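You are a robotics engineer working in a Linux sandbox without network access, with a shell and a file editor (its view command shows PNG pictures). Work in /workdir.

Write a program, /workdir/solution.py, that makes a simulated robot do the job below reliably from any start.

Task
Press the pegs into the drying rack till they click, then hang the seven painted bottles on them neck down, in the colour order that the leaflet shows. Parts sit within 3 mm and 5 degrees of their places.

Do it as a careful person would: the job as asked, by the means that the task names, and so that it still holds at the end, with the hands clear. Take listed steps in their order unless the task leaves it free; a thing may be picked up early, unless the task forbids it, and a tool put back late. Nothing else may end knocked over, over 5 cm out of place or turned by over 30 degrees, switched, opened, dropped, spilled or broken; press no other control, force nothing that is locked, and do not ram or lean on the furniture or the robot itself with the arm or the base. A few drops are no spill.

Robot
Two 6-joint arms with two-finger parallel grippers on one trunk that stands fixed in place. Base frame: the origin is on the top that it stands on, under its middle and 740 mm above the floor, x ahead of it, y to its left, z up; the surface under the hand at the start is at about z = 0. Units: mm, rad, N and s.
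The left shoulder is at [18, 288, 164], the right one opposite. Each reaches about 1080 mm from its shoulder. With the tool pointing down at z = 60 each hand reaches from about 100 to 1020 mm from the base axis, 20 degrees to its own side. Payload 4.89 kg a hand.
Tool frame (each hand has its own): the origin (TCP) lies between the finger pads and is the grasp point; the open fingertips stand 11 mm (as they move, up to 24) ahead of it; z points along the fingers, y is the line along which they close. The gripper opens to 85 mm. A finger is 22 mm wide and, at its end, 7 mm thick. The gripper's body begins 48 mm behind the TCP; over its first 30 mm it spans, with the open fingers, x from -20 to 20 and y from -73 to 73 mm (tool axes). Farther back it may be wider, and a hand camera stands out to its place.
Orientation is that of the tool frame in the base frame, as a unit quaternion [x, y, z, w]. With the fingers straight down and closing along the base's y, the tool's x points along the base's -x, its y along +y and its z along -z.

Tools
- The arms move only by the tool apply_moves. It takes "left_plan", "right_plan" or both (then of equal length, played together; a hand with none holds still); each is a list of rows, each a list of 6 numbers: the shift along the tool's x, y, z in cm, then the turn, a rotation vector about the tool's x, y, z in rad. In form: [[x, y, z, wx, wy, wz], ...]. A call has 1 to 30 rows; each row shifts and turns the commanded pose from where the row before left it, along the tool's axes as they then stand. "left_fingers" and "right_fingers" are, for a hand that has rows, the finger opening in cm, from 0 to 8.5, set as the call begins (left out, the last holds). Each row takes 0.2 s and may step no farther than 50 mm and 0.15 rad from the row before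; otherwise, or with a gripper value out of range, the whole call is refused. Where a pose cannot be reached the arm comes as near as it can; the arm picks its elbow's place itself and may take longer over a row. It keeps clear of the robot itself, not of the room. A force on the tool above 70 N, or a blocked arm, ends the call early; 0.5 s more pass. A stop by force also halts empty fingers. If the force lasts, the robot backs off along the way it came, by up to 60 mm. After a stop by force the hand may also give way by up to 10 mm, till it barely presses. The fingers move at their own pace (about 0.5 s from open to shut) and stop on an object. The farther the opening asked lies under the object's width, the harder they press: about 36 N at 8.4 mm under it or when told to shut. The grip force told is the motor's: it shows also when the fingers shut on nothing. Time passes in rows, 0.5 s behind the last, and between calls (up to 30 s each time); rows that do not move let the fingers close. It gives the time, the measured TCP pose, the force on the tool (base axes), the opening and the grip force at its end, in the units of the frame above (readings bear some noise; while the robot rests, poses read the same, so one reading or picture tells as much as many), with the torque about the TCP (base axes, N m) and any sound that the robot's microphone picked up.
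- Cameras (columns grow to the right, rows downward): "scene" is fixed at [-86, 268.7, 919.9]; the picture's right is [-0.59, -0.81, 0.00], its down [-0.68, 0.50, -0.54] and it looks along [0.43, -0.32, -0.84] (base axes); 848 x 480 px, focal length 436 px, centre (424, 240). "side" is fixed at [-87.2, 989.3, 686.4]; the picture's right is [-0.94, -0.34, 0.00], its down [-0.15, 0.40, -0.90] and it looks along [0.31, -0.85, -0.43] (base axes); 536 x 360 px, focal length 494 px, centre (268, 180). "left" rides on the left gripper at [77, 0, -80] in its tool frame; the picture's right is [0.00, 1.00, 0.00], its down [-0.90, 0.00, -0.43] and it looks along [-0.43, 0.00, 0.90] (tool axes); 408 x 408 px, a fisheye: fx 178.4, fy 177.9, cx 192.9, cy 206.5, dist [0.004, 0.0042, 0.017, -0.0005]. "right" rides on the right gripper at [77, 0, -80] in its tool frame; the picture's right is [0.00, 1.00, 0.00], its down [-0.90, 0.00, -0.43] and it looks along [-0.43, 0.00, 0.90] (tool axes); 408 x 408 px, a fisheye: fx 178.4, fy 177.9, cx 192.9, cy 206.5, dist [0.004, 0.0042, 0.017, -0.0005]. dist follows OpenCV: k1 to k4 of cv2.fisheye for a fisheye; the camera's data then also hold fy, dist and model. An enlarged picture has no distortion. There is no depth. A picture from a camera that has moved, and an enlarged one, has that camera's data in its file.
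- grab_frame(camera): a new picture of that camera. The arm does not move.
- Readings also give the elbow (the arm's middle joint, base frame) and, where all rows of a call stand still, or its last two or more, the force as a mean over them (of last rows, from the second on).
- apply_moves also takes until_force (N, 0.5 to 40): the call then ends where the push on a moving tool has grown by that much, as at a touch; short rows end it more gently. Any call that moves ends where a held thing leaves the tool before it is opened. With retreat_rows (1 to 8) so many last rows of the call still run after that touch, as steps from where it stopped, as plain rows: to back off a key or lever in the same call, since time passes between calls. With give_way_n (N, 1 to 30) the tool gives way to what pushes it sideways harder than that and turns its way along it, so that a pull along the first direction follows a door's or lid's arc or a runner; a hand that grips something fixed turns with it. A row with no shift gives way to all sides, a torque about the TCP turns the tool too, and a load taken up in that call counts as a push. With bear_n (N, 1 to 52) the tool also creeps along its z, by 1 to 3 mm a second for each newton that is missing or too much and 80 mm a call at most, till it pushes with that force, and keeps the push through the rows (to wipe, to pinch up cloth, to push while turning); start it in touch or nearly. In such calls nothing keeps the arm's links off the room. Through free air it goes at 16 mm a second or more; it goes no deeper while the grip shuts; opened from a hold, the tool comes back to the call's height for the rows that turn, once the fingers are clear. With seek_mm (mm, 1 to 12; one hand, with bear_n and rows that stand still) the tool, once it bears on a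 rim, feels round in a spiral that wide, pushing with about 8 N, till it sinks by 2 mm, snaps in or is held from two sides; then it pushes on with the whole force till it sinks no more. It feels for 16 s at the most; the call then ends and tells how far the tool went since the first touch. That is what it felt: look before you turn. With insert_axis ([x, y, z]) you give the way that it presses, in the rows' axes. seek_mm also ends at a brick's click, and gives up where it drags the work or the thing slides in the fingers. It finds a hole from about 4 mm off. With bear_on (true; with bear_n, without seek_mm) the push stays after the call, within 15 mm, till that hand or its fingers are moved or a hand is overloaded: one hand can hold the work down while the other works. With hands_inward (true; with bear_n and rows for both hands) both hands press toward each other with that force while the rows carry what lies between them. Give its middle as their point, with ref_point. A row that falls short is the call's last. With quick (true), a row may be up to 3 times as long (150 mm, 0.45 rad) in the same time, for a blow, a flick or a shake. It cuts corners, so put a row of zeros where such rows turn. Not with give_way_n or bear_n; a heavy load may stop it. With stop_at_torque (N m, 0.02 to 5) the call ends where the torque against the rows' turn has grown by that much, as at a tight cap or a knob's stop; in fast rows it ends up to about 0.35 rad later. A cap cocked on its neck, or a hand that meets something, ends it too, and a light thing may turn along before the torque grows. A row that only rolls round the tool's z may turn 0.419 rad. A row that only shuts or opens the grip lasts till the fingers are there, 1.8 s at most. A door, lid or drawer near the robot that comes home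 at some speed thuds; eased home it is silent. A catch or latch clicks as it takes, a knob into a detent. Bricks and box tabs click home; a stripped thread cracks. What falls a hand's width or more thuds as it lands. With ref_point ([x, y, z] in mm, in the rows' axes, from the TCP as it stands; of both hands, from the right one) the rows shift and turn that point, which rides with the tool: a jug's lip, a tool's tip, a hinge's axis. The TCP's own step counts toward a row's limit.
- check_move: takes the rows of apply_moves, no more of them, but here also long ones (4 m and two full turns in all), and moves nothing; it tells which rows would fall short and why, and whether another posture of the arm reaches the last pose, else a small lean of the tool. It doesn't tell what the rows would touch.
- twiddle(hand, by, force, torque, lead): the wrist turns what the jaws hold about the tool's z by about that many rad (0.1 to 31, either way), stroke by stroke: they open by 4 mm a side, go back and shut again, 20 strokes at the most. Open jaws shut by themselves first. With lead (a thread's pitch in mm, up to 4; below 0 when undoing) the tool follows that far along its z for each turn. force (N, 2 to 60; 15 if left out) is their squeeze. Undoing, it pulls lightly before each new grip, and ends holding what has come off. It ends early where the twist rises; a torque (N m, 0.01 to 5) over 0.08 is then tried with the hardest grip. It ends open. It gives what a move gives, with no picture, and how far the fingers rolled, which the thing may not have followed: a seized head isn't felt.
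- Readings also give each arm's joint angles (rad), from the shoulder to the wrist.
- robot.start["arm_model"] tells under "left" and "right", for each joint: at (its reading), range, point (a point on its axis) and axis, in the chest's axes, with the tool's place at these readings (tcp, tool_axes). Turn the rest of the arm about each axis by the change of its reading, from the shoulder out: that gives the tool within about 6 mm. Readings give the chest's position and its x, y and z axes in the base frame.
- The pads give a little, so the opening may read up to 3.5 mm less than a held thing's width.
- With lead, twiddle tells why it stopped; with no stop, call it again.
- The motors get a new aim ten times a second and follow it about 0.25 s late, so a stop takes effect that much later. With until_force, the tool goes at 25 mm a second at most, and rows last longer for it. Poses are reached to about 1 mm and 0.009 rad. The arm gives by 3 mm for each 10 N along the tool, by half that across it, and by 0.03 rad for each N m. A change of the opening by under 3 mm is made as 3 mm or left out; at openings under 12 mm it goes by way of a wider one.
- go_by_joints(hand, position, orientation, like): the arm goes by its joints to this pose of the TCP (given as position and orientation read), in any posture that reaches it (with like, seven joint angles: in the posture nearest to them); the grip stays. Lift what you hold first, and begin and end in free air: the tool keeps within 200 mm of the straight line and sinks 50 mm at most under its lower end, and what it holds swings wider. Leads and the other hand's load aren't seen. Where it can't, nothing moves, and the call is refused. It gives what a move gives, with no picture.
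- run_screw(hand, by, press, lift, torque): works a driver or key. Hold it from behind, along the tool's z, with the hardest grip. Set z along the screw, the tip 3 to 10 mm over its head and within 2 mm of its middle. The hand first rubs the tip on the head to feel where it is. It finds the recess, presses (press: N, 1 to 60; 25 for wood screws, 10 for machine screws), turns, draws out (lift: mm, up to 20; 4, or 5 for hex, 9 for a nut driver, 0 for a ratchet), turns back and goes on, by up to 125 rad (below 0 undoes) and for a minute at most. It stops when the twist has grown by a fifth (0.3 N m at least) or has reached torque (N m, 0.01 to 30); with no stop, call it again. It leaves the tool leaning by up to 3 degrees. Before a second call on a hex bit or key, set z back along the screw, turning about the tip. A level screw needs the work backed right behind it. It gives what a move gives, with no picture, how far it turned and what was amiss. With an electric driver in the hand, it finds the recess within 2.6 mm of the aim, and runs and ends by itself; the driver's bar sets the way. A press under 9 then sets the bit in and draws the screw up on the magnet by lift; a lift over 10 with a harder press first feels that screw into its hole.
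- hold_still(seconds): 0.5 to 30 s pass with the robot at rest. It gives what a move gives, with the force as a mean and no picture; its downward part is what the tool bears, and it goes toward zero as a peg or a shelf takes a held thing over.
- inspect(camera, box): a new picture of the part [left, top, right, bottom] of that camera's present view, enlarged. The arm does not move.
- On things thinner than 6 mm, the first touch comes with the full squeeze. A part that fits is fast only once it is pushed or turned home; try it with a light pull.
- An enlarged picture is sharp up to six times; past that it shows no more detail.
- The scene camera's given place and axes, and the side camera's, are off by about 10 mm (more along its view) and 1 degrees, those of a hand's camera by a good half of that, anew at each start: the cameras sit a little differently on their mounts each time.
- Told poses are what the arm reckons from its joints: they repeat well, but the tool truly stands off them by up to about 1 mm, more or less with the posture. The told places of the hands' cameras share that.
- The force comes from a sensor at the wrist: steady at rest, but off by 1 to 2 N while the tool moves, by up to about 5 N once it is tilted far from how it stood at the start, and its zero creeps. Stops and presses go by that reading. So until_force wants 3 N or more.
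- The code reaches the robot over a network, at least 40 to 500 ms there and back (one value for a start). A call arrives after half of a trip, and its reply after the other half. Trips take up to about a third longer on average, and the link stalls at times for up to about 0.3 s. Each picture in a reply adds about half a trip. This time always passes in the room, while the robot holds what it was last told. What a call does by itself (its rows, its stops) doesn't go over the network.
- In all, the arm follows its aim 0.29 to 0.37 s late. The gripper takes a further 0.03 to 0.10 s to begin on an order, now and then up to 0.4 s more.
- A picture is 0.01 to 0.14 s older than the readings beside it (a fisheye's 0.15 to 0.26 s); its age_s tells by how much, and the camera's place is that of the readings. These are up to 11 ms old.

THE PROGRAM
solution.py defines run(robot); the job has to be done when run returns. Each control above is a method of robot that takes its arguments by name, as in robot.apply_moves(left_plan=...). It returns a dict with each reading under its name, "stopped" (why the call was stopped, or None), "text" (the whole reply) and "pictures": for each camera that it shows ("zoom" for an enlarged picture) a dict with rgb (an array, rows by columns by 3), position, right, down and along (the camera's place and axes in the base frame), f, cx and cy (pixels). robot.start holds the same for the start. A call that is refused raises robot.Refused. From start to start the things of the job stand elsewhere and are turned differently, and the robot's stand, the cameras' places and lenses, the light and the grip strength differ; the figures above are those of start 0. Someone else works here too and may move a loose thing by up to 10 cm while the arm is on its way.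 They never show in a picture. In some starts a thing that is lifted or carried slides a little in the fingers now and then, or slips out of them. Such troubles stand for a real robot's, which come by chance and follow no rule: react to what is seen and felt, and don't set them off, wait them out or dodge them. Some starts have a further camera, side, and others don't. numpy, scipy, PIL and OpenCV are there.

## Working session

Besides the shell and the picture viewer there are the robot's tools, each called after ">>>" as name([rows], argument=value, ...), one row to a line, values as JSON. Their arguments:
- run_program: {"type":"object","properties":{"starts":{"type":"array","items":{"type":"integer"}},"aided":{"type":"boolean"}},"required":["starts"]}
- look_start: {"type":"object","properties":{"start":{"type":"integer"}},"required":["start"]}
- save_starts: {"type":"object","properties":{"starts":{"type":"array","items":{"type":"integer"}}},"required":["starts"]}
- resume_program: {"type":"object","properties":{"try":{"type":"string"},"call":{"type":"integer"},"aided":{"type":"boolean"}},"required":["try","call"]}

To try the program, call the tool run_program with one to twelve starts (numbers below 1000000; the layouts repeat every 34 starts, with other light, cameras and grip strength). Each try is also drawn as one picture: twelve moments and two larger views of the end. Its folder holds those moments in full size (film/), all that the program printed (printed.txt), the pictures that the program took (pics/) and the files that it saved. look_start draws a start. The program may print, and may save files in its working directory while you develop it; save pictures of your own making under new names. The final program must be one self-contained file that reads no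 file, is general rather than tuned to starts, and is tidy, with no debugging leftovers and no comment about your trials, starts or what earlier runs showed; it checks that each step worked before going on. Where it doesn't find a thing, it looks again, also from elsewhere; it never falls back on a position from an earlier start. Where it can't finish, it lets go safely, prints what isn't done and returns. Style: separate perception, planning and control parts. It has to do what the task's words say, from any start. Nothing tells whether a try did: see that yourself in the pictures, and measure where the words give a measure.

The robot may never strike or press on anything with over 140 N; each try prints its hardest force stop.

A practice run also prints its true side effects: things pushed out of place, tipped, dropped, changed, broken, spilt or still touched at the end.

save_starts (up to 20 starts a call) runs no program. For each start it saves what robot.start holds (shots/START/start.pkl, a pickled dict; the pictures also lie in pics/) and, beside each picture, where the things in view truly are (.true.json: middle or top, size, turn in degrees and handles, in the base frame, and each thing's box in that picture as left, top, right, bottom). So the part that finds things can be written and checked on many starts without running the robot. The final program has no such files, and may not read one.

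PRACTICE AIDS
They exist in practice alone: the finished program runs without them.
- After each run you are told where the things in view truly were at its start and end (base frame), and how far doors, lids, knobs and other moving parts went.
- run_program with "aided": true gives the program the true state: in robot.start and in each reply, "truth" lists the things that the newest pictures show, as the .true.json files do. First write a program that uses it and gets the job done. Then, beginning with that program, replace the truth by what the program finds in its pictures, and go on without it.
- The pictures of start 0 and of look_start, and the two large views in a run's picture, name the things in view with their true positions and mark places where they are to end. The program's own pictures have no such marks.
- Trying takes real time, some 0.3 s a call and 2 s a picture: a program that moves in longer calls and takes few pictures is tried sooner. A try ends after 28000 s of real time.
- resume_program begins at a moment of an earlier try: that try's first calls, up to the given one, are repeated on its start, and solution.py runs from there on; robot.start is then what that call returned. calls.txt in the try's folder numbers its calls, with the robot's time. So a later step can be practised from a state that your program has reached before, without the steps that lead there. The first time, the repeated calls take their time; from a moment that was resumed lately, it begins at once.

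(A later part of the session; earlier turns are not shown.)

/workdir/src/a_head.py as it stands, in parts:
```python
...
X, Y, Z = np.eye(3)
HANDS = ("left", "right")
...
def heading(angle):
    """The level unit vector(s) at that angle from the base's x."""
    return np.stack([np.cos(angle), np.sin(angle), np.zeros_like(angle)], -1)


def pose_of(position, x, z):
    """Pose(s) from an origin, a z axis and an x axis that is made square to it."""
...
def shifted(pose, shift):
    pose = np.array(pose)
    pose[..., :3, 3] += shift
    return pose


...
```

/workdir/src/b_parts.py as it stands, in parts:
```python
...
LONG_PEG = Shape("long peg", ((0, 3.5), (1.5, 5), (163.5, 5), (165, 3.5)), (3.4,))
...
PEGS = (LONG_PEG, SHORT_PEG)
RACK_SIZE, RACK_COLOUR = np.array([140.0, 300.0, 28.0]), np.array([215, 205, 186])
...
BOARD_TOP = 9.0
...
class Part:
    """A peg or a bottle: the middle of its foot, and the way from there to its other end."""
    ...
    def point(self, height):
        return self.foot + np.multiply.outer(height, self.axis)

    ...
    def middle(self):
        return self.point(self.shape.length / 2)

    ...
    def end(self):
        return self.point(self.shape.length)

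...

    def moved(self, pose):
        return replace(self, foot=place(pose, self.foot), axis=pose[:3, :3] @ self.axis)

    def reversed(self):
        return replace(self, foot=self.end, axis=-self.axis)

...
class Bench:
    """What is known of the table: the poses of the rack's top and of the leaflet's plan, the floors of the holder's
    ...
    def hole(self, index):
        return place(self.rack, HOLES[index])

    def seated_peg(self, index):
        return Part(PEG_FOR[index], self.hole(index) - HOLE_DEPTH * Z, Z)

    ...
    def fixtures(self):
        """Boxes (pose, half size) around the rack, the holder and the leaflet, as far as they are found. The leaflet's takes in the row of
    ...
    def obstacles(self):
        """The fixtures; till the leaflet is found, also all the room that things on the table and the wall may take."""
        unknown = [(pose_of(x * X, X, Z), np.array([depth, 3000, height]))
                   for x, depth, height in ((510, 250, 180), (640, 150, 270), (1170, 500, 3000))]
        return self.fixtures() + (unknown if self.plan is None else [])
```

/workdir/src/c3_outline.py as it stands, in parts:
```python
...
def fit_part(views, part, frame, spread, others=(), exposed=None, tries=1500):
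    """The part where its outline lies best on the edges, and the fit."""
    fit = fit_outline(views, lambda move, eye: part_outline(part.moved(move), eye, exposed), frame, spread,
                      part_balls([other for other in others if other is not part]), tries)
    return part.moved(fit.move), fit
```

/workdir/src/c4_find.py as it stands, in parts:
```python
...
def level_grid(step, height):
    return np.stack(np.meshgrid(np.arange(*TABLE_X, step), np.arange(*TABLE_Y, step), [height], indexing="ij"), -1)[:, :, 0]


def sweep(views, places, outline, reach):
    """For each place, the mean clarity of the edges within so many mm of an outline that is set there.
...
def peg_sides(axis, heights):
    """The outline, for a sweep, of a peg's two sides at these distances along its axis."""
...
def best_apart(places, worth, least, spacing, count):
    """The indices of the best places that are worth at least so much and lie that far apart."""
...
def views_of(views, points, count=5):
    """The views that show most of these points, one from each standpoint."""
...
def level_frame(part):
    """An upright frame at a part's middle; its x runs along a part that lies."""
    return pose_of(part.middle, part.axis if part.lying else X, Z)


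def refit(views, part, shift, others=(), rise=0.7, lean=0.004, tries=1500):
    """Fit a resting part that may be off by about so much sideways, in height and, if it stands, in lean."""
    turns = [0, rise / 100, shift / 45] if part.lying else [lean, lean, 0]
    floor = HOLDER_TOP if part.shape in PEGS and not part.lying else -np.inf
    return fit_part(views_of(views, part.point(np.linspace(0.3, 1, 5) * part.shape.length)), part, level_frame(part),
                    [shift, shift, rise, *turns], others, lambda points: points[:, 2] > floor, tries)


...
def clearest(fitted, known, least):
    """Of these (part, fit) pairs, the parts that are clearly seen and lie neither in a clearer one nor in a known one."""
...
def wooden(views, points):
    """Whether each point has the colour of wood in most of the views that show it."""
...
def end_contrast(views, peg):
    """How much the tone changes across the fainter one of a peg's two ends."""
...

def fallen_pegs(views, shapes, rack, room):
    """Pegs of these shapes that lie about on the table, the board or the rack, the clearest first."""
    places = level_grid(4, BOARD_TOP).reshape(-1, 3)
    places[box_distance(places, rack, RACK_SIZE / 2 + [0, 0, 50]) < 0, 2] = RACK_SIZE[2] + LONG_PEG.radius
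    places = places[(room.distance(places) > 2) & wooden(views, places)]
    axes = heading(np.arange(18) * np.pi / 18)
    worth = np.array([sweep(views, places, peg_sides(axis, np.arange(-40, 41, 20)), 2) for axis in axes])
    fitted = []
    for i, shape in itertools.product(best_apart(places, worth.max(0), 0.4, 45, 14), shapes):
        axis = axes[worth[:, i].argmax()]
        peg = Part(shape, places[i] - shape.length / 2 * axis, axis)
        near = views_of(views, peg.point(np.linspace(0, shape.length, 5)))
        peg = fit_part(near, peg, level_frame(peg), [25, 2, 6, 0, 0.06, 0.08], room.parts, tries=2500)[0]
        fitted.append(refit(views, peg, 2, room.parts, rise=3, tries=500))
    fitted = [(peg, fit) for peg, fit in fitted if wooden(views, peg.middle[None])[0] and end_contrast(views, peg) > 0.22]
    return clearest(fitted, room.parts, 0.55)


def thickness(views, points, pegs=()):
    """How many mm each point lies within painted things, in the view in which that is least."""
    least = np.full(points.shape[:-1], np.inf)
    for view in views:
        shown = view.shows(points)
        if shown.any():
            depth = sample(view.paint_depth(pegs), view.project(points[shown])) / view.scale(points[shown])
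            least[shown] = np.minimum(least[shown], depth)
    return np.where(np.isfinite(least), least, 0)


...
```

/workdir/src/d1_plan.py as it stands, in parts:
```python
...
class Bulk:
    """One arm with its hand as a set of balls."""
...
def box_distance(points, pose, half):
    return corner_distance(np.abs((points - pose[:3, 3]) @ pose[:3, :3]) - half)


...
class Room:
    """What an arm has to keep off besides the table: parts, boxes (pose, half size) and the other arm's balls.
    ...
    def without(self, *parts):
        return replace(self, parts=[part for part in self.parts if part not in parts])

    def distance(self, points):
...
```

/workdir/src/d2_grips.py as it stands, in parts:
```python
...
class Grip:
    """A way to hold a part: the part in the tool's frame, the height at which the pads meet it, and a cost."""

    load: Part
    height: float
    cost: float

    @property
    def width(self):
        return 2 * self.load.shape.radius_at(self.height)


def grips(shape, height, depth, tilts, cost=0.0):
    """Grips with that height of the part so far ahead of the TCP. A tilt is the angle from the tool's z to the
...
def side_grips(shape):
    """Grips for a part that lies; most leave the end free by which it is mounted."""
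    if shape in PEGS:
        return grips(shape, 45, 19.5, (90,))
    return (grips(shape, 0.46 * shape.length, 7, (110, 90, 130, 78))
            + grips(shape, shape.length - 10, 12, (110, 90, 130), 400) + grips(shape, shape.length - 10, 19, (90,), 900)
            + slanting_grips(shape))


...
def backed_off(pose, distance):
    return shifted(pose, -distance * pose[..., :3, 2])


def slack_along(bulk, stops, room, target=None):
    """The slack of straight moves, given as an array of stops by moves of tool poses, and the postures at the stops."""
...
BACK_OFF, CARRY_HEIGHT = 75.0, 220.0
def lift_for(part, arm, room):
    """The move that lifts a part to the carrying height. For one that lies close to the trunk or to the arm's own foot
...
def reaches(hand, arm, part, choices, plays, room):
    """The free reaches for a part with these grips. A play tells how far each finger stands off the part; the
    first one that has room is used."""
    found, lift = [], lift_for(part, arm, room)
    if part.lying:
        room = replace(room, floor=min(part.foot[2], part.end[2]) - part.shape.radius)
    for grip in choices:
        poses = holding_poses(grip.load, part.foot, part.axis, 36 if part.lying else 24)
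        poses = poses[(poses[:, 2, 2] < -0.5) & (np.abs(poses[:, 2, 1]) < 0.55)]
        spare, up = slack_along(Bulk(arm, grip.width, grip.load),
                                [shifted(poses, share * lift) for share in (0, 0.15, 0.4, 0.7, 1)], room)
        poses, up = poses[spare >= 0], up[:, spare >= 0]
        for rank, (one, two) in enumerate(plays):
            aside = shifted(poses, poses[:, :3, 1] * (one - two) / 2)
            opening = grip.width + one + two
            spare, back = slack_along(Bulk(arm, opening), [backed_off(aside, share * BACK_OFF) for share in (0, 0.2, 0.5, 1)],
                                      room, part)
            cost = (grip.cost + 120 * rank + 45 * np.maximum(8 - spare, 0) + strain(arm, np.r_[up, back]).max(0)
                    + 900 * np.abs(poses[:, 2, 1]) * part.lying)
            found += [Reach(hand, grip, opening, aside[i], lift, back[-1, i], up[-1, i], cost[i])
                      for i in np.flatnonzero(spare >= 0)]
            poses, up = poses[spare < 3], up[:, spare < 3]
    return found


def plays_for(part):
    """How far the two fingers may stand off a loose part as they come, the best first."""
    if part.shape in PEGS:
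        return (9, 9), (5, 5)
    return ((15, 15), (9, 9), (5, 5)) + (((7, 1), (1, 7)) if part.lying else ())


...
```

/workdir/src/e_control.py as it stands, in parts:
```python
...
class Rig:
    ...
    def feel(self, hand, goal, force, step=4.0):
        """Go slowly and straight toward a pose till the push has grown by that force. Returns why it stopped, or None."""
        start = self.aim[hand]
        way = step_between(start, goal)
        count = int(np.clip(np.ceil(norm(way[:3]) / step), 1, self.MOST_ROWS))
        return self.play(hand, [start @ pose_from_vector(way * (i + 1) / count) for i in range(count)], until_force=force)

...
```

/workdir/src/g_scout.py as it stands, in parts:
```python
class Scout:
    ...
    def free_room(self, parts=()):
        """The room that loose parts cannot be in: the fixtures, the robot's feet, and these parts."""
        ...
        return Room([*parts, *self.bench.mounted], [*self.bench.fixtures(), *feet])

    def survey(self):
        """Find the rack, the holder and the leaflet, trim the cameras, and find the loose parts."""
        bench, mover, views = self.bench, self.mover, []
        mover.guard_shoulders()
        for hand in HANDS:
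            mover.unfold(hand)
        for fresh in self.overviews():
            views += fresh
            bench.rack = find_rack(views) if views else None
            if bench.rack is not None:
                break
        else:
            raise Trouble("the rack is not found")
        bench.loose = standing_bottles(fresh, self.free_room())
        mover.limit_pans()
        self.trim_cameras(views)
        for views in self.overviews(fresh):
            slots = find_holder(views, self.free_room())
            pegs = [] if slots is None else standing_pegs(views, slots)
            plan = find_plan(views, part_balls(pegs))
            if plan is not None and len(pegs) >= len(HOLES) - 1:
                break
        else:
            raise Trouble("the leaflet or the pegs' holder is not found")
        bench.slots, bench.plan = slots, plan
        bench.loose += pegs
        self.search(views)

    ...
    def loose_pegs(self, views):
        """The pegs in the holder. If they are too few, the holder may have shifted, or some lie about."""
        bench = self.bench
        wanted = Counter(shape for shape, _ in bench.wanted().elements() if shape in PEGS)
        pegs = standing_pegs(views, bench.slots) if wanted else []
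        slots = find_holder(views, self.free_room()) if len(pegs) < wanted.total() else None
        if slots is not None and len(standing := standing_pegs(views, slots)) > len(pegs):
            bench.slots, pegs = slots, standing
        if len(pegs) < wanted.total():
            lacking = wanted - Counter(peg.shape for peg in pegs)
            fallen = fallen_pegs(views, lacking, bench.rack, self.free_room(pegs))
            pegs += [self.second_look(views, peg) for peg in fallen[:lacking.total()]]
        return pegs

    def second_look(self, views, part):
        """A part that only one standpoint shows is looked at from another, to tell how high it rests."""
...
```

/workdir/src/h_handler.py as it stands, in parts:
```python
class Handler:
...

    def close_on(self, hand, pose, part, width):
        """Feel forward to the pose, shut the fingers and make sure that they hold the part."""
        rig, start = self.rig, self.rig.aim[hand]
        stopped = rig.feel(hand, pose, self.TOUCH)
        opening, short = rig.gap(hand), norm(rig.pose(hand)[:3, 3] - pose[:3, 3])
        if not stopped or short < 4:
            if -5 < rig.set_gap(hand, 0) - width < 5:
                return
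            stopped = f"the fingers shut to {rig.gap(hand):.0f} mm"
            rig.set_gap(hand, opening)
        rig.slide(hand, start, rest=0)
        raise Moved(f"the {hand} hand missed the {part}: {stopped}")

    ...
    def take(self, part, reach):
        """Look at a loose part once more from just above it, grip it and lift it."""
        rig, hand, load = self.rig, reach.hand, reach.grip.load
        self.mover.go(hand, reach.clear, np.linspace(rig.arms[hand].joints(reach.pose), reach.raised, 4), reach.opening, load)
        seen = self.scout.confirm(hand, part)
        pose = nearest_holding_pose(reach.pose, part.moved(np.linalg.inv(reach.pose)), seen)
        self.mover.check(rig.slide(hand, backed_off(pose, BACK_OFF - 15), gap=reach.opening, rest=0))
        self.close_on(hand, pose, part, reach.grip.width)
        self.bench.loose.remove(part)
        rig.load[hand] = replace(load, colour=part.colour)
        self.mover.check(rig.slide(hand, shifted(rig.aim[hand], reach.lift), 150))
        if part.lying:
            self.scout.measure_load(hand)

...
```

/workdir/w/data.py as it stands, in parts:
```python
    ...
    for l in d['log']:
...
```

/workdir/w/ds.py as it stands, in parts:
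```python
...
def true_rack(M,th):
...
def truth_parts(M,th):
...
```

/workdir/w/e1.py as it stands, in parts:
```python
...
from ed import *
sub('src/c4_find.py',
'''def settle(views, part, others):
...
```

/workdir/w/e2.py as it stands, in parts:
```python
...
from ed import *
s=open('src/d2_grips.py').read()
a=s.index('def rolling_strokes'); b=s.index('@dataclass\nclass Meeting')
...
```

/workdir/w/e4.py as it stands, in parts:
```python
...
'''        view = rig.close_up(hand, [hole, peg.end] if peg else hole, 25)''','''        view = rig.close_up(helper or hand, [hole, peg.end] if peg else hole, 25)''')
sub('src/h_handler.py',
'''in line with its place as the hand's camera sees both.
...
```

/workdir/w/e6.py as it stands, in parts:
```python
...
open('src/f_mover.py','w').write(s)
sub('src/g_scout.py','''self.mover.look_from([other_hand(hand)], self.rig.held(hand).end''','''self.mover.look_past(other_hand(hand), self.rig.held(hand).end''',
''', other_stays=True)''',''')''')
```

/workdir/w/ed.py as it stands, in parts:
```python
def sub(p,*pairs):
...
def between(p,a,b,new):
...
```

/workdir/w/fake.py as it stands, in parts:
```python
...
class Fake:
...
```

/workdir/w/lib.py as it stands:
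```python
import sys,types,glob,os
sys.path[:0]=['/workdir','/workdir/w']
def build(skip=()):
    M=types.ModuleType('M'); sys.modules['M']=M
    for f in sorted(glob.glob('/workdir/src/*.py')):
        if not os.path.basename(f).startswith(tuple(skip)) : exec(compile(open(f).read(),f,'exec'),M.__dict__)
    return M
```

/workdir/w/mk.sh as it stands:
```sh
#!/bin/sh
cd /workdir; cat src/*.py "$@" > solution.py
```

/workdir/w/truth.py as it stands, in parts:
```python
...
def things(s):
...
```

```bash
cd /workdir; cat w/t9.py; cat w/q25.py; ls w | tr '\n' ' '; cat w/ed.py; tail -5 runs/019_start2058/printed.txt | cut -c1-600
```

```text
# kinematic run of the real Job with perception replaced by the truth
import sys,time,io,contextlib,os
from ds import *
from fake import Fake
from truth import things
for n in map(int,sys.argv[1:]):
    M=build(); th=things(n); P=truth_parts(M,th); rack=true_rack(M,th)
    pegs=sorted([p for p in P if p.shape in M.PEGS],key=lambda p:p.foot[1]); bc=np.mean([p.middle for p in pegs],0)-[110,0,0]
    bot=[p for p in P if p.shape in M.BOTTLES]
    for p in bot:
        if p.lying and p.axis@(p.middle-bc)<0: p.foot,p.axis=p.end,-p.axis
    order='black pink black pink white blue pink'.split(); rnd=np.random.default_rng(n)
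    for sh,cols in ((M.CORDIAL,order[:3]),(M.MINI,order[3:])):
        for p,c in zip([p for p in bot if p.shape is sh],rnd.permutation(cols)): p.colour=str(c)
    L=([t for t in th if 'leaflet' in t['name'] and 'drying' in t['name']]+[dict(centre=[rack[0,3]+335,rack[1,3]-90,133],yaw=-90)])[0]
    f=M.heading(np.radians(L['yaw']+90)); left=np.cross(M.Z,f); up=np.cos(0.54)*M.Z+np.sin(0.54)*f
    plan=M.pose_of(np.array(L['centre'])*[1,1,0]-96*f+64.5*up-126*left,up,np.cross(up,left))
    M.find_rack=lambda v:rack; M.standing_bottles=lambda v,r:[b for b in bot if not b.lying]; M.rack_tint=lambda v,r:np.zeros(3); cal=[]
    def calibrate(V,r,t): cal.append(len(V)); return rack,dict(left=9,right=9)
    M.calibrate=calibrate; M.find_holder=lambda v,r:np.array([p.foot for p in pegs]); M.standing_pegs=lambda v,s:list(pegs); M.find_plan=lambda v,s:plan
    M.rack_move=lambda *a:np.eye(4); M.read_plan=lambda *a:order; M.find_bottles=lambda v,r:list(bot)
    S=M.Scout; S.second_look=lambda s,v,p:p; S.confirm=lambda s,h,p:(pegs.remove(p) if p in pegs else bot.remove(p) if p in bot else None) or p; S.measure_load=lambda *a,**k:None; S.sight_place=lambda *a:np.zeros(3); S.hanging_at=lambda s,v,i:s.bench.hung_bottle(i)
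    la=S.look_around; looks=[]
    def look(s,*a): r=la(s,*a); looks.append(len(r)); return r
    S.look_around=look
    if os.environ.get('HOOK'): exec(open(os.environ['HOOK']).read())
    t=time.time(); fk=Fake(n,M); o=io.StringIO()
    with contextlib.redirect_stdout(o):
        try: M.run(fk)
        except Exception as e: print('CRASH',repr(e))
    print(n,round(fk.st['time']),fk.calls,round(time.time()-t),looks,o.getvalue().replace('All pegs are pressed home and all bottles hang.\n','OK')[:500].replace('\n',' | '),flush=True)
# bottle finder on every overview of logged runs
from ds2 import *
import sys,glob,time,os
M=build()
if os.environ.get('HOOK'): exec(open(os.environ['HOOK']).read())
tot=[0,0,0]
for run in sorted(sum([glob.glob(f'/workdir/runs/{a}*/log.pkl') for a in sys.argv[1:]],[])):
    run=run.split('/')[-2]; V,d,fx=get2(M,run); groups=[]; last=-2
    if d['plan'] is None: continue
    for i,v in enumerate(V):
        if v.tag=='tile':
            if i!=last+1 or len(groups[-1])==24: groups.append([])
            groups[-1].append(v); last=i
    feet=[(M.pose_of([60,y,0],M.X,M.Z),np.array([60,60,200])) for y in (420,-420)]
    B=M.Bench(d['rack'],d['plan'],d['slots']); out=[]
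    for W in groups[:4]:
        tr={}
        for v in W:
            for t in v.l['truth'] or []:
                if t['name'] in('mini bottle','cordial bottle') and t['centre'][2]<90: tr[tuple(np.round(np.array(t['centre'])/10))]=t
        mounted=[mk(M,t) for t in W[0].l['parts'] if M.box_distance(mk(M,t).middle,d['rack'],np.array([70,150,200]))<0]
        P=M.standing_pegs(W,B.slots); F=M.find_bottles(W,M.Room(P+mounted,B.fixtures()+feet))
        ok=lambda p,t:t['name']==p.shape.name and M.norm(p.middle-np.array(t['centre']))<7
        miss=[t for t in tr.values() if not any(ok(p,t) for p in F)]; false=[p for p in F if not any(ok(p,t) for t in tr.values())]
        tot[0]+=len(tr); tot[1]+=len(miss); tot[2]+=len(false)
        out.append(f"{len(tr)}"+''.join(f" -{t['name'][0]}{np.round(t['centre']).astype(int).tolist()}" for t in miss)+''.join(f" +{p.shape.name[0]}{p.middle.round().astype(int).tolist()}" for p in false))
    print(run,' | '.join(out),flush=True); del V,d,groups,W
print(tot)
a.png b.png basic.py c1.py cal0.py cal1.py cam.py collect.py data.py dev.py ds.py ds2.py e1.py e2.py e3.py e4.py e5.py e6.py ed.py fake.py force.py h1.py h10.py h11.py h2.py h3.py h4.py h5.py h6.py h7.py h8.py h9.py kin.py l1.py lib.py lib0.py lib1.py loads.py m0.png m1.png m2.png mk.sh mont.py o1.txt o2.txt o_new.txt o_old.txt p1.py p2.py p3.py p4.py p5.py p6.py p7.py p8.py p8b.py q1.py q10.py q11.py q12.py q13.py q14.py q15.py q16.py q17.py q18.py q19.py q2.py q20.py q21.py q22.py q23.py q24.py q25.py q26.py q27.py q28.py q29.py q3.py q30.py q31.py q32.py q33.py q34.py q35.py q36.py q37.py q38.py q39.py q4.py q40.py q41.py q42.py q43.py q44.py q45.py q5.py q6.py q7.py q8.py q9.py rep.py roll.py solution_016.py solution_019.py t1.py t2.py t3.py t4.py t5.py t6.py t7.py t8.py t9.py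 task_map.py task_truth.py truth.py v1.py world.py def sub(p,*pairs):
    p='/workdir/'+p; s=open(p).read()
    for a,b in zip(pairs[::2],pairs[1::2]):
        assert s.count(a)==1,(p,a,s.count(a)); s=s.replace(a,b)
    open(p,'w').write(s)
def between(p,a,b,new):
    p='/workdir/'+p; s=open(p).read(); i=s.index(a); j=s.index(b,i) if b else len(s)
    open(p,'w').write(s[:i]+new+s[j:])
Setback: no part that is wanted next is in reach.
Setback: no part that is wanted next is in reach.
Setback: no part that is wanted next is in reach.
Stopping: there were too many setbacks in a row.
Not done: the short peg for place 6 is not pressed home; the cordial bottle for place 1 is not hung; the cordial bottle for place 2 is not hung; the cordial bottle for place 3 is not hung; the mini bottle for place 4 is not hung; the mini bottle for place 5 is not hung; the mini bottle for place 6 is not hung; the mini bottle for place 7 is not hung.
```

```bash
cd /workdir; w/mk.sh; cat w/ds.py; sed -n 1,25p w/fake.py; sed -n 1,60p src/e_control.py
```

```text
from lib import *
import data,numpy as np,cv2,mont,time,pickle,os,truth
np.set_printoptions(suppress=True,precision=2,linewidth=220)
RUNS=[f'011_start{s}' for s in (40,42,47,51,55,64,67,37,34,48,36,61)]+[f'009_start{s}' for s in (12,8,6,0,14,22)]
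def true_rack(M,th):
    P=np.array([t['centre'] for t in th if 'peg' in t['name']])
    return M.pose_of([280 if P[:,0].mean()>430 else 230,round((P[:,1].max()-126+340-15)/50)*50+15,28.],M.X,M.Z)
def get(M,run,cal=True):
    V,d,fx=data.load(M,f'/workdir/runs/{run}/log.pkl')
    for v,l in zip(V,d['log']): v.l=l
    if cal:
        f=f'/workdir/runs/{run}/fix.pkl'
        if os.path.exists(f):
            for h,m in pickle.load(open(f,'rb')).items(): fx[h].mount=m; fx[h].tint=M.rack_tint([v for v in V if v.tag=='cal' and v.camera==h],true_rack(M,d['truth']))
    return V,d,fx

def truth_parts(M,th):
    src=open('/workdir/w/task_truth.py').read(); exec(src[:src.index('class Scout')],M.__dict__)
    return [p for p in map(M.part_of,th) if p is not None]
def draw(M,v,parts,col=(0,255,0),im=None):
    im=v.rgb[...,::-1].copy() if im is None else im
    for p in parts:
        if not v.holds(v.project(p.point(np.linspace(0,p.shape.length,4)))).any(): continue
        tr=M.Trace(v,*M.part_outline(p,v.eye),np.zeros((0,4)))
        for q in v.project(tr.points): cv2.circle(im,tuple(int(x) for x in q.round()),1,col,-1)
    return im
"""kinematic stand-in for the robot, to try planning offline"""
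import sys,copy; sys.path.insert(0,'/workdir/w')
import numpy as np
from truth import start,things
class Fake:
    class Refused(Exception): pass
    def __init__(s,n,M):
        s.M=M; s.n=n; s.start=start(n); s.start['truth']=things(n); s.st={k:v for k,v in s.start.items() if k not in('pictures',)}
        s.arms={h:M.Arm(s.start['arm_model'][h],np.array(s.start['chest position'])) for h in M.HANDS}; s.calls=0
        s.T={h:s.arms[h].pose(np.array(s.st[h+'_joint angles'])[M.Arm.MOVING]) for h in M.HANDS}
        s.mount={h:np.linalg.inv(s.T[h])@M.View(s.start['pictures'][h],h,M.Trim(),None).told for h in M.HANDS}
    def setq(s,h,q):
        s.T[h]=T=s.arms[h].pose(q); s.st[h+'_joint angles']=list(np.insert(q,2,0)); s.st[h+'_position']=list(T[:3,3]); s.st[h+'_orientation']=list(s.M.Rotation.from_matrix(T[:3,:3]).as_quat())
    def apply_moves(s,**k):
        s.calls+=1
        for h in s.M.HANDS:
            if h+'_plan' in k:
                rows=k[h+'_plan']; assert 1<=len(rows)<=30,len(rows); T=s.T[h]
                for r in rows:
                    r=np.array(r); assert np.linalg.norm(r[:3])<=5 and np.linalg.norm(r[3:])<=0.15,r
                    T=T@s.M.pose_from_vector(r*[10,10,10,1,1,1])
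                if np.abs(rows).max()>1e-9: s.setq(h,s.arms[h].joints(T))
                s.st['time']+=0.2*len(rows)+0.7
                if h+'_fingers' in k:
                    g=k[h+'_fingers']*10


# ======================================================================================
# Control: moves, grips and pictures
# ======================================================================================

class Dropped(Trouble):
    """What a hand held has left it."""


class Blocked(Trouble):
    """An arm finds no way to where it is wanted."""

    weight = 1


class Moved(Trouble):
    """Something is not where it was seen before."""


class Lacking(Moved):
    """A wanted part is not found, or no hand can get at it."""

    weight = 8


def other_hand(hand):
    return HANDS[1 - HANDS.index(hand)]


def eased_shares(length):
    """Shares of a move that is so many full rows long, reached row by row with a soft start and end."""
    count = 1
    while True:
        index = np.arange(count)
        speed = np.minimum(np.minimum(0.35 * (index + 1), 0.09 * (count - index) ** 1.7), 1)
        if speed.sum() >= length:
            return np.cumsum(speed) / speed.sum()
        count += 1


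class Rig:
    """The robot's controls in terms of poses and postures, with the newest readings."""

    ROW_SHIFT, ROW_TURN, ROW_JOINT, MOST_ROWS = 44.0, 0.135, 0.16, 30

    def __init__(self, robot):
        self.robot, self.state = robot, robot.start
        chest = np.array(self.state["chest position"])
        self.arms = {hand: Arm(self.state["arm_model"][hand], chest) for hand in HANDS}
        self.aim = {hand: self.pose(hand) for hand in HANDS}
        self.load = {hand: None for hand in HANDS}
        self.trims = {hand: Trim() for hand in HANDS}
        self.lens = {hand: View(self.state["pictures"][hand], hand, Trim(), NO_BALLS) for hand in HANDS}
        self.told_mount = {hand: np.linalg.inv(self.pose(hand)) @ self.lens[hand].told for hand in HANDS}

    def pose(self, hand):
        pose = np.eye(4)
        pose[:3, :3] = Rotation.from_quat(self.state[hand + "_orientation"]).as_matrix()
        pose[:3, 3] = self.state[hand + "_position"]
```

```bash
cd /workdir/w; cat > q46.py <<'E'
# Monte Carlo: can a fallen peg be gripped?
import sys,time
from ds import *
from fake import Fake
from truth import things
from dataclasses import replace
def scene(M,n):
    th=things(n); P=truth_parts(M,th); rack=true_rack(M,th)
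    pegs=sorted([p for p in P if p.shape in M.PEGS],key=lambda p:p.foot[1]); bc=np.mean([p.middle for p in pegs],0)-[110,0,0]
    bot=[p for p in P if p.shape in M.BOTTLES]
    for p in bot:
        if p.lying and p.axis@(p.middle-bc)<0: p.foot,p.axis=p.end,-p.axis
    L=([t for t in th if 'leaflet' in t['name'] and 'drying' in t['name']]+[dict(centre=[rack[0,3]+335,rack[1,3]-90,133],yaw=-90)])[0]
    f=M.heading(np.radians(L['yaw']+90)); left=np.cross(M.Z,f); up=np.cos(0.54)*M.Z+np.sin(0.54)*f
    plan=M.pose_of(np.array(L['centre'])*[1,1,0]-96*f+64.5*up-126*left,up,np.cross(up,left))
    return rack,plan,pegs,bot,bc
def cases(M,n,count,seed=0):
    rack,plan,pegs,bot,bc=scene(M,n); rnd=np.random.default_rng(n+seed*100); fk=Fake(n,M); out=[]
    while len(out)<count:
        k=rnd.integers(7); B=M.Bench(rack,plan,np.array([p.foot for p in pegs]))
        for i in range(k): B.pegs[i]=B.seated_peg(i)
        order=[p for p in pegs if p.shape is M.LONG_PEG]+[p for p in pegs if p.shape is M.SHORT_PEG]
        B.loose=bot+order[k+1:]; src=order[k]
        mid=(src.foot+rnd.random()*(B.hole(k)-src.foot)+rnd.normal(0,60,3))*[1,1,0]; ax=M.heading(rnd.random()*2*np.pi)
        ends=mid+np.outer([-.5,0,.5],ax)*src.shape.length
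        onrack=M.box_distance(ends+14*M.Z,M.shifted(rack,-14*M.Z),M.RACK_SIZE/2)<0
        onb=(np.abs(ends[:,0]-bc[0])<140)&(np.abs(ends[:,1]-bc[1])<150)
        z=33 if onrack[1] else 14 if onb[1] else 5
        peg=M.Part(src.shape,ends[0]+z*M.Z,ax)
        feet=[(M.pose_of([60,y,0],M.X,M.Z),np.array([62,62,200])) for y in (420,-420)]
        if M.Room(B.parts,B.fixtures()+feet).distance(peg.point(np.linspace(0,peg.shape.length,30))).min()<4.9: continue
        B.loose.append(peg); out.append((B,k,peg,fk.arms,'rack' if onrack[1] else 'board' if onb[1] else 'table'))
    return out
if __name__=='__main__':
    M=build(); from collections import Counter; C=Counter(); t=time.time()
    sets={'old':lambda s:M.grips(s,45,19.5,(90,)),
          'h':lambda s:[g for h in (45,20,70) for g in M.grips(s,h,19.5,(90,))],
          'ht':lambda s:[g for h in (45,20,70) for g in M.grips(s,h,19.5,(90,))+M.grips(s,h,17.5,(105,75))],
          'ht2':lambda s:[g for h in (45,20,70) for g in M.grips(s,h,19.5,(90,))+M.grips(s,h,17.5,(105,75))+M.grips(s,h,16,(120,60))]}
    for n in range(int(sys.argv[1]),34,2):
        for B,k,peg,arms,where in cases(M,n,3):
            room=M.Room(B.parts,B.obstacles(),caution=-20).without(peg); C[where,'all']+=1; done=False
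            for name,rev in (('old',0),('old',1),('h',1),('ht',1),('ht2',1)):
                done=done or any(M.reaches(h,arms[h],p,sets[name](peg.shape),M.plays_for(peg),room) for h in M.HANDS for p in [peg,peg.reversed()][:1+rev])
                C[where,name+str(rev)]+=done
            if not done: print(n,k,where,peg.middle.round(),peg.axis.round(2))
    print(sorted(C.items()),time.time()-t)
E
(python q46.py 0 > o1.txt 2>&1 &) ; python q46.py 1 > o2.txt 2>&1; sleep 15; cat o1.txt o2.txt
```

```text
0 4 rack [212. 122.  33.] [ 0.65 -0.76  0.  ]
0 4 rack [275.  72.  33.] [0.66 0.75 0.  ]
0 5 rack [257. 102.  33.] [-0.52  0.85  0.  ]
2 5 board [371. -51.  14.] [-0.13 -0.99  0.  ]
2 1 table [369. 140.   5.] [-1.   -0.07  0.  ]
2 4 rack [232. 313.  33.] [-0.35 -0.94  0.  ]
4 5 table [ 449. -209.    5.] [-0.71  0.7   0.  ]
4 6 board [ 296. -308.   14.] [ 0.82 -0.58  0.  ]
4 3 rack [240. -73.  33.] [ 0.94 -0.35  0.  ]
6 5 board [247. -45.  14.] [-0.93  0.37  0.  ]
6 4 rack [219. 225.  33.] [-0.38  0.92  0.  ]
6 0 table [406. 172.   5.] [ 0.54 -0.84  0.  ]
8 5 table [510. -74.   5.] [-0.04  1.    0.  ]
8 2 board [400. -26.  14.] [0.05 1.   0.  ]
8 6 table [429.  47.   5.] [-0.54 -0.84  0.  ]
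10 5 board [368. -12.  14.] [0.66 0.75 0.  ]
10 2 rack [342. 123.  33.] [ 0.6 -0.8  0. ]
10 4 rack [243. 127.  33.] [-0.79 -0.62  0.  ]
12 4 rack [300. 373.  33.] [0.12 0.99 0.  ]
12 1 rack [284. 183.  33.] [1.   0.02 0.  ]
12 2 rack [297. 187.  33.] [ 0.69 -0.72  0.  ]
14 6 rack [ 321. -300.   33.] [ 0.45 -0.89  0.  ]
14 5 rack [ 284. -208.   33.] [ 0.42 -0.91  0.  ]
14 4 rack [ 290. -187.   33.] [0.89 0.45 0.  ]
16 3 table [429.  57.   5.] [0.99 0.14 0.  ]
16 3 rack [236. 184.  33.] [-0.46 -0.89  0.  ]
16 5 table [407. 117.   5.] [-0.68 -0.74  0.  ]
18 2 table [401. 276.   5.] [-0.39  0.92  0.  ]
18 5 rack [314. 218.  33.] [-0.7  -0.71  0.  ]
18 2 board [239. 104.  14.] [0.99 0.14 0.  ]
20 6 table [437.  70.   5.] [0.9  0.44 0.  ]
20 2 board [343. -58.  14.] [ 0.39 -0.92  0.  ]
20 6 table [ 548. -138.    5.] [-0.29  0.96  0.  ]
22 2 board [348. -42.  14.] [-0.99 -0.15  0.  ]
22 0 rack [288. 245.  33.] [0.77 0.64 0.  ]
22 5 rack [344.  84.  33.] [ 0.6 -0.8  0. ]
24 4 rack [ 296. -213.   33.] [0.97 0.26 0.  ]
24 5 board [ 401. -378.   14.] [-0.5   0.87  0.  ]
24 1 table [ 177. -246.    5.] [0.02 1.   0.  ]
26 3 rack [305.  93.  33.] [-1.   -0.04  0.  ]
26 5 rack [275.   5.  33.] [-0.95 -0.31  0.  ]
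26 2 rack [215.  26.  33.] [ 0.87 -0.5   0.  ]
28 4 rack [205. 125.  33.] [-0.48  0.88  0.  ]
28 5 table [127. 140.   5.] [-0.38 -0.93  0.  ]
28 1 rack [225. 128.  33.] [ 0.92 -0.39  0.  ]
30 1 table [ 446. -285.    5.] [-0.  1.  0.]
30 1 rack [287. -33.  33.] [-0.77 -0.64  0.  ]
30 4 rack [ 244. -107.   33.] [-0.82 -0.58  0.  ]
32 6 rack [329. 204.  33.] [ 0.98 -0.17  0.  ]
32 1 rack [349. 178.  33.] [-0.41  0.91  0.  ]
32 5 board [322. 118.  14.] [0.91 0.41 0.  ]
[(('board', 'all'), 10), (('board', 'h1'), 0), (('board', 'ht1'), 0), (('board', 'ht21'), 0), (('board', 'old0'), 0), (('board', 'old1'), 0), (('rack', 'all'), 28), (('rack', 'h1'), 0), (('rack', 'ht1'), 0), (('rack', 'ht21'), 0), (('rack', 'old0'), 0), (('rack', 'old1'), 0), (('table', 'all'), 13), (('table', 'h1'), 0), (('table', 'ht1'), 0), (('table', 'ht21'), 0), (('table', 'old0'), 0), (('table', 'old1'), 0)] 40.520177364349365
1 3 rack [275. 314.  33.] [-0.89  0.46  0.  ]
1 5 board [379.  75.  14.] [0.67 0.75 0.  ]
1 4 rack [248. 175.  33.] [ 0.54 -0.84  0.  ]
3 6 board [327. 185.  14.] [-0.21  0.98  0.  ]
3 6 board [364. 100.  14.] [0.2  0.98 0.  ]
3 3 rack [240. 424.  33.] [ 0.59 -0.81  0.  ]
5 4 rack [ 271. -197.   33.] [-0.74  0.67  0.  ]
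5 5 rack [ 325. -331.   33.] [-0.58 -0.82  0.  ]
5 5 table [ 462. -356.    5.] [-0.78  0.63  0.  ]
7 4 table [ 539. -153.    5.] [-0.33  0.94  0.  ]
7 5 rack [259.  79.  33.] [0.59 0.81 0.  ]
7 2 table [445. 116.   5.] [-0.65 -0.76  0.  ]
9 6 rack [289. 171.  33.] [-1.    0.09  0.  ]
9 0 rack [328. 334.  33.] [ 0.2  -0.98  0.  ]
9 5 rack [241. 253.  33.] [-0.94 -0.34  0.  ]
11 1 table [356.  63.   5.] [-0.48 -0.88  0.  ]
11 3 rack [340.  83.  33.] [0.28 0.96 0.  ]
11 3 rack [275. 298.  33.] [0.87 0.5  0.  ]
13 6 rack [333. 148.  33.] [ 0.94 -0.33  0.  ]
13 6 table [293.  90.   5.] [ 0.97 -0.26  0.  ]
13 3 rack [243. 216.  33.] [0.71 0.71 0.  ]
15 0 rack [348. -23.  33.] [-0.77  0.64  0.  ]
15 5 table [442. -22.   5.] [ 0.84 -0.54  0.  ]
15 0 rack [333. 210.  33.] [-0.85 -0.52  0.  ]
17 2 rack [326.  86.  33.] [-0.91 -0.41  0.  ]
17 2 table [358.  64.   5.] [0.29 0.96 0.  ]
17 3 board [ 252. -171.   14.] [-0.92 -0.4   0.  ]
19 4 rack [285. 285.  33.] [-0.2  -0.98  0.  ]
19 2 rack [314. 242.  33.] [ 0.9  -0.44  0.  ]
19 4 rack [333. 249.  33.] [-0.91  0.41  0.  ]
21 2 rack [ 266. -227.   33.] [ 0.99 -0.12  0.  ]
21 5 table [ 151. -129.    5.] [0.18 0.98 0.  ]
21 4 board [ 359. -379.   14.] [-0.56 -0.83  0.  ]
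23 2 rack [ 343. -298.   33.] [ 0.59 -0.8   0.  ]
23 3 rack [ 226. -191.   33.] [ 0.98 -0.18  0.  ]
23 3 board [ 367. -583.   14.] [-0.23 -0.97  0.  ]
25 3 table [ 378. -637.    5.] [0.35 0.94 0.  ]
25 1 rack [235.  95.  33.] [ 0.11 -0.99  0.  ]
25 2 table [ 333. -187.    5.] [0.9  0.44 0.  ]
27 4 rack [265. 272.  33.] [ 0.02 -1.    0.  ]
27 6 table [409. 148.   5.] [ 0.77 -0.64  0.  ]
27 0 rack [310. 279.  33.] [ 0.81 -0.59  0.  ]
29 6 table [341.  46.   5.] [0.99 0.13 0.  ]
29 0 board [400.  20.  14.] [ 0.24 -0.97  0.  ]
29 4 table [394.  67.   5.] [-0.44  0.9   0.  ]
31 5 rack [ 347. -171.   33.] [-0.22  0.98  0.  ]
31 2 table [ 397. -216.    5.] [-0.82 -0.58  0.  ]
31 0 rack [ 245. -222.   33.] [0.97 0.26 0.  ]
33 3 rack [284.  41.  33.] [0.05 1.   0.  ]
33 1 table [ 425. -108.    5.] [ 0.09 -1.    0.  ]
33 2 rack [ 298. -174.   33.] [ 0.99 -0.14  0.  ]
[(('board', 'all'), 7), (('board', 'h1'), 0), (('board', 'ht1'), 0), (('board', 'ht21'), 0), (('board', 'old0'), 0), (('board', 'old1'), 0), (('rack', 'all'), 29), (('rack', 'h1'), 0), (('rack', 'ht1'), 0), (('rack', 'ht21'), 0), (('rack', 'old0'), 0), (('rack', 'old1'), 0), (('table', 'all'), 15), (('table', 'h1'), 0), (('table', 'ht1'), 0), (('table', 'ht21'), 0), (('table', 'old0'), 0), (('table', 'old1'), 0)] 40.0884063243866
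```

```bash
cd /workdir/w; python - <<'E'
from ed import sub
sub('src/d2_grips.py',
'''    found, lift = [], lift_for(part, arm, room)
    if part.lying:
        room = replace(room, floor=min(part.foot[2], part.end[2]) - part.shape.radius)
''','''    found, lift = [], lift_for(part, arm, room)
    if part.lying:
        room = replace(room, floor=min(part.foot[2], part.end[2]) - part.shape.radius)
    # For a lying peg the fingertips feel their way right down to what it lies on, so its room is judged a little higher.
    raised = 2.5 * Z * (part.lying and part.shape in PEGS)
''',
'''[shifted(poses, share * lift) for share in (0, 0.15, 0.4, 0.7, 1)], room)''','''[shifted(poses, raised + share * lift) for share in (0, 0.15, 0.4, 0.7, 1)], room)''',
'''            spare, back = slack_along(Bulk(arm, opening), [backed_off(aside, share * BACK_OFF) for share in (0, 0.2, 0.5, 1)],
                                      room, part)
''','''            stops = [backed_off(shifted(aside, raised), share * BACK_OFF) for share in (0, 0.2, 0.5, 1)]
            spare, back = slack_along(Bulk(arm, opening), stops, room, part)
''')
E
./mk.sh; (python q46.py 0 > o1.txt 2>&1 &) ; python q46.py 1 > o2.txt 2>&1; sleep 15; cat o1.txt o2.txt
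```

```text
4 6 board [ 296. -308.   14.] [ 0.82 -0.58  0.  ]
10 5 board [368. -12.  14.] [0.66 0.75 0.  ]
14 5 rack [ 284. -208.   33.] [ 0.42 -0.91  0.  ]
24 5 board [ 401. -378.   14.] [-0.5   0.87  0.  ]
30 1 table [ 446. -285.    5.] [-0.  1.  0.]
[(('board', 'all'), 10), (('board', 'h1'), 7), (('board', 'ht1'), 7), (('board', 'ht21'), 7), (('board', 'old0'), 5), (('board', 'old1'), 5), (('rack', 'all'), 28), (('rack', 'h1'), 27), (('rack', 'ht1'), 27), (('rack', 'ht21'), 27), (('rack', 'old0'), 20), (('rack', 'old1'), 25), (('table', 'all'), 13), (('table', 'h1'), 12), (('table', 'ht1'), 12), (('table', 'ht21'), 12), (('table', 'old0'), 9), (('table', 'old1'), 9)] 6.279643535614014
13 6 table [293.  90.   5.] [ 0.97 -0.26  0.  ]
25 3 table [ 378. -637.    5.] [0.35 0.94 0.  ]
[(('board', 'all'), 7), (('board', 'h1'), 7), (('board', 'ht1'), 7), (('board', 'ht21'), 7), (('board', 'old0'), 4), (('board', 'old1'), 6), (('rack', 'all'), 29), (('rack', 'h1'), 29), (('rack', 'ht1'), 29), (('rack', 'ht21'), 29), (('rack', 'old0'), 23), (('rack', 'old1'), 27), (('table', 'all'), 15), (('table', 'h1'), 13), (('table', 'ht1'), 13), (('table', 'ht21'), 13), (('table', 'old0'), 9), (('table', 'old1'), 12)] 4.168658494949341
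```

```bash
cd /workdir/w; python - <<'E'
from ed import sub,between
sub('src/d2_grips.py',
'''        return grips(shape, 45, 19.5, (90,))
''','''        return [grip for height, cost in ((45, 0), (70, 100), (20, 200)) for grip in grips(shape, height, 19.5, (90,), cost)]
''',
'''    # For a lying peg the fingertips feel their way right down to what it lies on, so its room is judged a little higher.
    raised = 2.5 * Z * (part.lying and part.shape in PEGS)
''','''    # For a fallen peg the fingertips feel their way right down to what it lies on, so the room is judged a little higher.
    raised = 2.5 * Z * part.fallen_peg
''')
sub('src/b_parts.py','''    def moved(self, pose):
''','''    @property
    def fallen_peg(self):
        return self.lying and self.shape in PEGS

    def moved(self, pose):
''')
sub('src/d3_choice.py',
'''        for hand in HANDS:
            for reach in reaches(hand, arms[hand], part, choices, plays, room.without(part)):
''','''        for hand, way_round in itertools.product(HANDS, [part, part.reversed()] if part.fallen_peg else [part]):
            for reach in reaches(hand, arms[hand], way_round, choices, plays, room.without(part)):
''')
sub('src/h_handler.py',
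'''    def close_on(self, hand, pose, part, width):
        """Feel forward to the pose, shut the fingers and make sure that they hold the part."""
        rig, start = self.rig, self.rig.aim[hand]
        stopped = rig.feel(hand, pose, self.TOUCH)
''','''    def close_on(self, hand, pose, part, width, beyond=0.0):
        """Feel forward to the pose or so far beyond it, shut the fingers and make sure that they hold the part."""
        rig, start = self.rig, self.rig.aim[hand]
        stopped = rig.feel(hand, backed_off(pose, -beyond), self.TOUCH)
''',
'''        if not stopped or short < 4:''','''        if not stopped or short < 4 + beyond:''',
'''        self.close_on(hand, pose, part, reach.grip.width)
        self.bench''','''        self.close_on(hand, pose, part, reach.grip.width, 8 * part.fallen_peg)
        self.bench''')
between('src/c4_find.py','def fallen_pegs','def thickness','''def stray_pegs(views, shapes, rack, room):
    """Pegs of these shapes that lie or stand about on the table, the board or the rack, the clearest first."""
    floors, fitted = level_grid(4, BOARD_TOP / 2).reshape(-1, 3), []
    floors[box_distance(floors, rack, RACK_SIZE / 2 + [0, 0, 50]) < 0, 2] = RACK_SIZE[2]
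    for rise, axes, spread in ((LONG_PEG.radius, heading(np.arange(18) * np.pi / 18), [25, 2, 6, 0, 0.06, 0.08]),
                               (70.0, Z[None], [2, 2, 20, 0.01, 0.01, 0])):
        places = floors + rise * Z
        places = places[(room.distance(places) > 2) & wooden(views, places)]
        worth = np.array([sweep(views, places, peg_sides(axis, np.arange(-40, 41, 20)), 2) for axis in axes])
        for i, shape in itertools.product(best_apart(places, worth.max(0), 0.4, 45, 14), shapes):
            axis = axes[worth[:, i].argmax()]
            peg = Part(shape, places[i] - shape.length / 2 * axis, axis)
            near = views_of(views, peg.point(np.linspace(0, shape.length, 5)))
            peg = fit_part(near, peg, level_frame(peg), spread, room.parts, tries=2500)[0]
            fitted.append(refit(views, peg, 2, room.parts, rise=3, tries=500))
    fitted = [(peg, fit) for peg, fit in fitted if wooden(views, peg.middle[None])[0] and end_contrast(views, peg) > 0.22]
    return clearest(fitted, room.parts, 0.55)


''')
sub('src/g_scout.py','''            fallen = fallen_pegs(views, lacking, bench.rack, self.free_room(pegs))
            pegs += [self.second_look(views, peg) for peg in fallen[:lacking.total()]]''','''            strays = stray_pegs(views, lacking, bench.rack, self.free_room(pegs))
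            pegs += [self.second_look(views, peg) for peg in strays[:lacking.total()]]''',
'or some lie about.','or some have been dropped.')
E
./mk.sh; cat ds2.py; grep -n "fallen_pegs" dev.py *.py | head; cat ../src/c3_outline.py | sed -n 95,198p
```

```text
from ds import *
def get2(M,run):
    V,d,fx=data.load(M,f'/workdir/runs/{run}/log.pkl')
    for v,l in zip(V,d['log']): v.l=l
    for h,(m,t) in d['trims'].items(): fx[h].mount=m; fx[h].tint=t
    return V,d,fx
def mk(M,t):
    S={s.name:s for s in M.BOTTLES+M.PEGS}
    return M.Part(S[t[0]],t[1],t[2],*t[3:])
q11.py:12:    print(k,d['T']); r=M.fallen_pegs(W,M.PEGS,d['rack'],M.Room(parts,B.fixtures()+feet))
q12.py:13:    M.fallen_pegs(W,M.PEGS,d['rack'],M.Room(parts,B.fixtures()+feet))
solution_016.py:816:def fallen_pegs(views, shapes, rack, room):
solution_016.py:2004:            fallen = fallen_pegs(views, lacking, bench.rack, self.free_room(pegs))
solution_019.py:816:def fallen_pegs(views, shapes, rack, room):
solution_019.py:2034:            fallen = fallen_pegs(views, lacking, bench.rack, self.free_room(pegs))
    return np.reshape([(*part.point(height), part.shape.radius_at(height)) for part in parts
                       for height in np.arange(0.7 * part.shape.radius, part.shape.length - 4, 0.6 * part.shape.radius + 2)], (-1, 4))


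class Trace:
    """An outline in one view: evenly spread points of it that can be seen, with their tangents."""

    def __init__(self, view, points, tangents, screens):
        pixels = view.project(points)
        spacing = max(4.0, np.ptp(pixels, axis=0).max() / 45)
        turn = np.arctan2(*(view.project(points + 0.1 * tangents) - pixels).T) % np.pi
        even = np.unique(np.c_[pixels // spacing, turn // 0.8], axis=0, return_index=True)[1]
        seen = even[view.holds(pixels[even], 4) & ~hidden(view.eye, points[even], np.r_[view.balls, screens])]
        self.view, self.points, self.tangents, self.share = view, points[seen], tangents[seen], len(seen) / len(even)
        self.scale = view.scale(points.mean(0))

    def lines(self, poses):
        """Pixels and normals of the outline when it is moved by each of the poses."""
        turns = np.swapaxes(poses[..., :3, :3], -1, -2)
        points = self.points @ turns + poses[..., None, :3, 3]
        pixels = self.view.project(points)
        return pixels, unit(self.view.project(points + 0.1 * self.tangents @ turns) - pixels)[..., ::-1] * [1, -1]

    def clarity(self, poses, reach):
        """How clear an edge each point has within so many mm."""
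        pixels, normals = self.lines(poses)
        return self.view.edges.at(pixels, normals, reach * self.scale) * self.view.holds(pixels)


@dataclass
class Fit:
    """The move that lays an outline best on the edges, the edges' mean clarity along it, and in how many views' worth
    of pictures it can be seen."""

    move: np.ndarray
    clarity: float = 0.0
    seen: float = 0.0


def fit_outline(views, outline, frame, spread, screens=NO_BALLS, tries=1500):
    """Find the move of a thing that lays its outline on the edges of these views.

    outline(move, eye) gives its points and tangents. Spread tells how far it may be shifted along and turned about each
    axis of the frame, as standard deviations. Screens are balls that may hide it."""
    spread, random = np.asarray(spread, float), np.random.default_rng(0)
    free = np.flatnonzero(spread)

    def moves(vectors):
        full = np.zeros(vectors.shape[:-1] + (6,))
        full[..., free] = vectors * spread[free]
        return frame @ pose_from_vector(full) @ np.linalg.inv(frame)

    def traced(vector):
        traces = [Trace(view, *outline(moves(vector), view.eye), screens) for view in views]
        return [trace for trace in traces if trace.share > 0.2], np.linalg.inv(moves(vector))

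    def clarity(vectors, reach, weights=None):
        each = np.concatenate([trace.clarity(moves(vectors) @ back, reach) for trace in traces], -1)
        return np.average(each, -1, weights)

    def shifts(vector):
        return np.concatenate([dot(trace.lines(moves(vector) @ back)[0] - pixels, normals)
                               for trace, (pixels, normals) in zip(traces, lines)])

    vector = np.zeros(len(free))
    traces, back = traced(vector)
    if not traces:
        return Fit(np.eye(4))
    lines = [trace.lines(np.eye(4)) for trace in traces]
    scales = np.concatenate([np.full(len(trace.points), trace.scale) for trace in traces])
    slopes = np.array([shifts(0.01 * step) / 0.01 / scales for step in np.eye(len(free))]).T
    # The search starts wide on blurred edges and narrows, most in those directions in which the outline moves most.
    # Points that are alone in telling some direction, such as those at a peg's tip, count more.
    stiffness = slopes.T @ slopes / len(slopes)
    leverage = dot(slopes @ np.linalg.inv(stiffness + 0.03 * np.eye(len(free))), slopes)
    reach, finest = 0.45 * np.sqrt(np.trace(stiffness) / len(free)), 1.2 / np.median(scales)
    vectors = random.normal(size=(tries, len(free))) * random.uniform(0.3, 1.6, (tries, 1))
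    while True:
        worth = clarity(vectors, max(reach, finest), leverage + leverage.mean() / 2) - 0.004 * dot(vectors, vectors)
        best = vectors[np.argsort(-worth)[:tries // 30]]
        if reach < 0.7 * finest:
            break
        scatter = np.linalg.cholesky(np.linalg.inv(4 * np.eye(len(free)) + stiffness / (0.6 * reach) ** 2))
        vectors, reach = np.r_[best, np.repeat(best, 14, 0) + random.normal(size=(14 * len(best), len(free))) @ scatter.T], reach * 0.55
    vector = best[0]
    for reach in (4, 2.5, 2):
        traces, back = traced(vector)
        if not traces:
            return Fit(np.eye(4))
        lines = [trace.lines(np.eye(4)) for trace in traces]
        wanted, weight = map(np.concatenate, zip(*[trace.view.edges.nearest(*line, reach) for trace, line in zip(traces, lines)]))
        slopes, step = np.array([shifts(vector + 0.01 * step) / 0.01 for step in np.eye(len(free))]).T, np.zeros(len(free))
        for _ in range(6):
            trust = 0.25 * weight / (1 + ((slopes @ step - wanted) / (0.3 * reach)) ** 2)
            step = np.linalg.solve(slopes.T * trust @ slopes + np.eye(len(free)), slopes.T @ (trust * wanted) - vector)
        vector = vector + step
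    return Fit(moves(vector), clarity(vector, finest), sum(trace.share for trace in traces))


def fit_part(views, part, frame, spread, others=(), exposed=None, tries=1500):
    """The part where its outline lies best on the edges, and the fit."""
    fit = fit_outline(views, lambda move, eye: part_outline(part.moved(move), eye, exposed), frame, spread,
                      part_balls([other for other in others if other is not part]), tries)
    return part.moved(fit.move), fit
```

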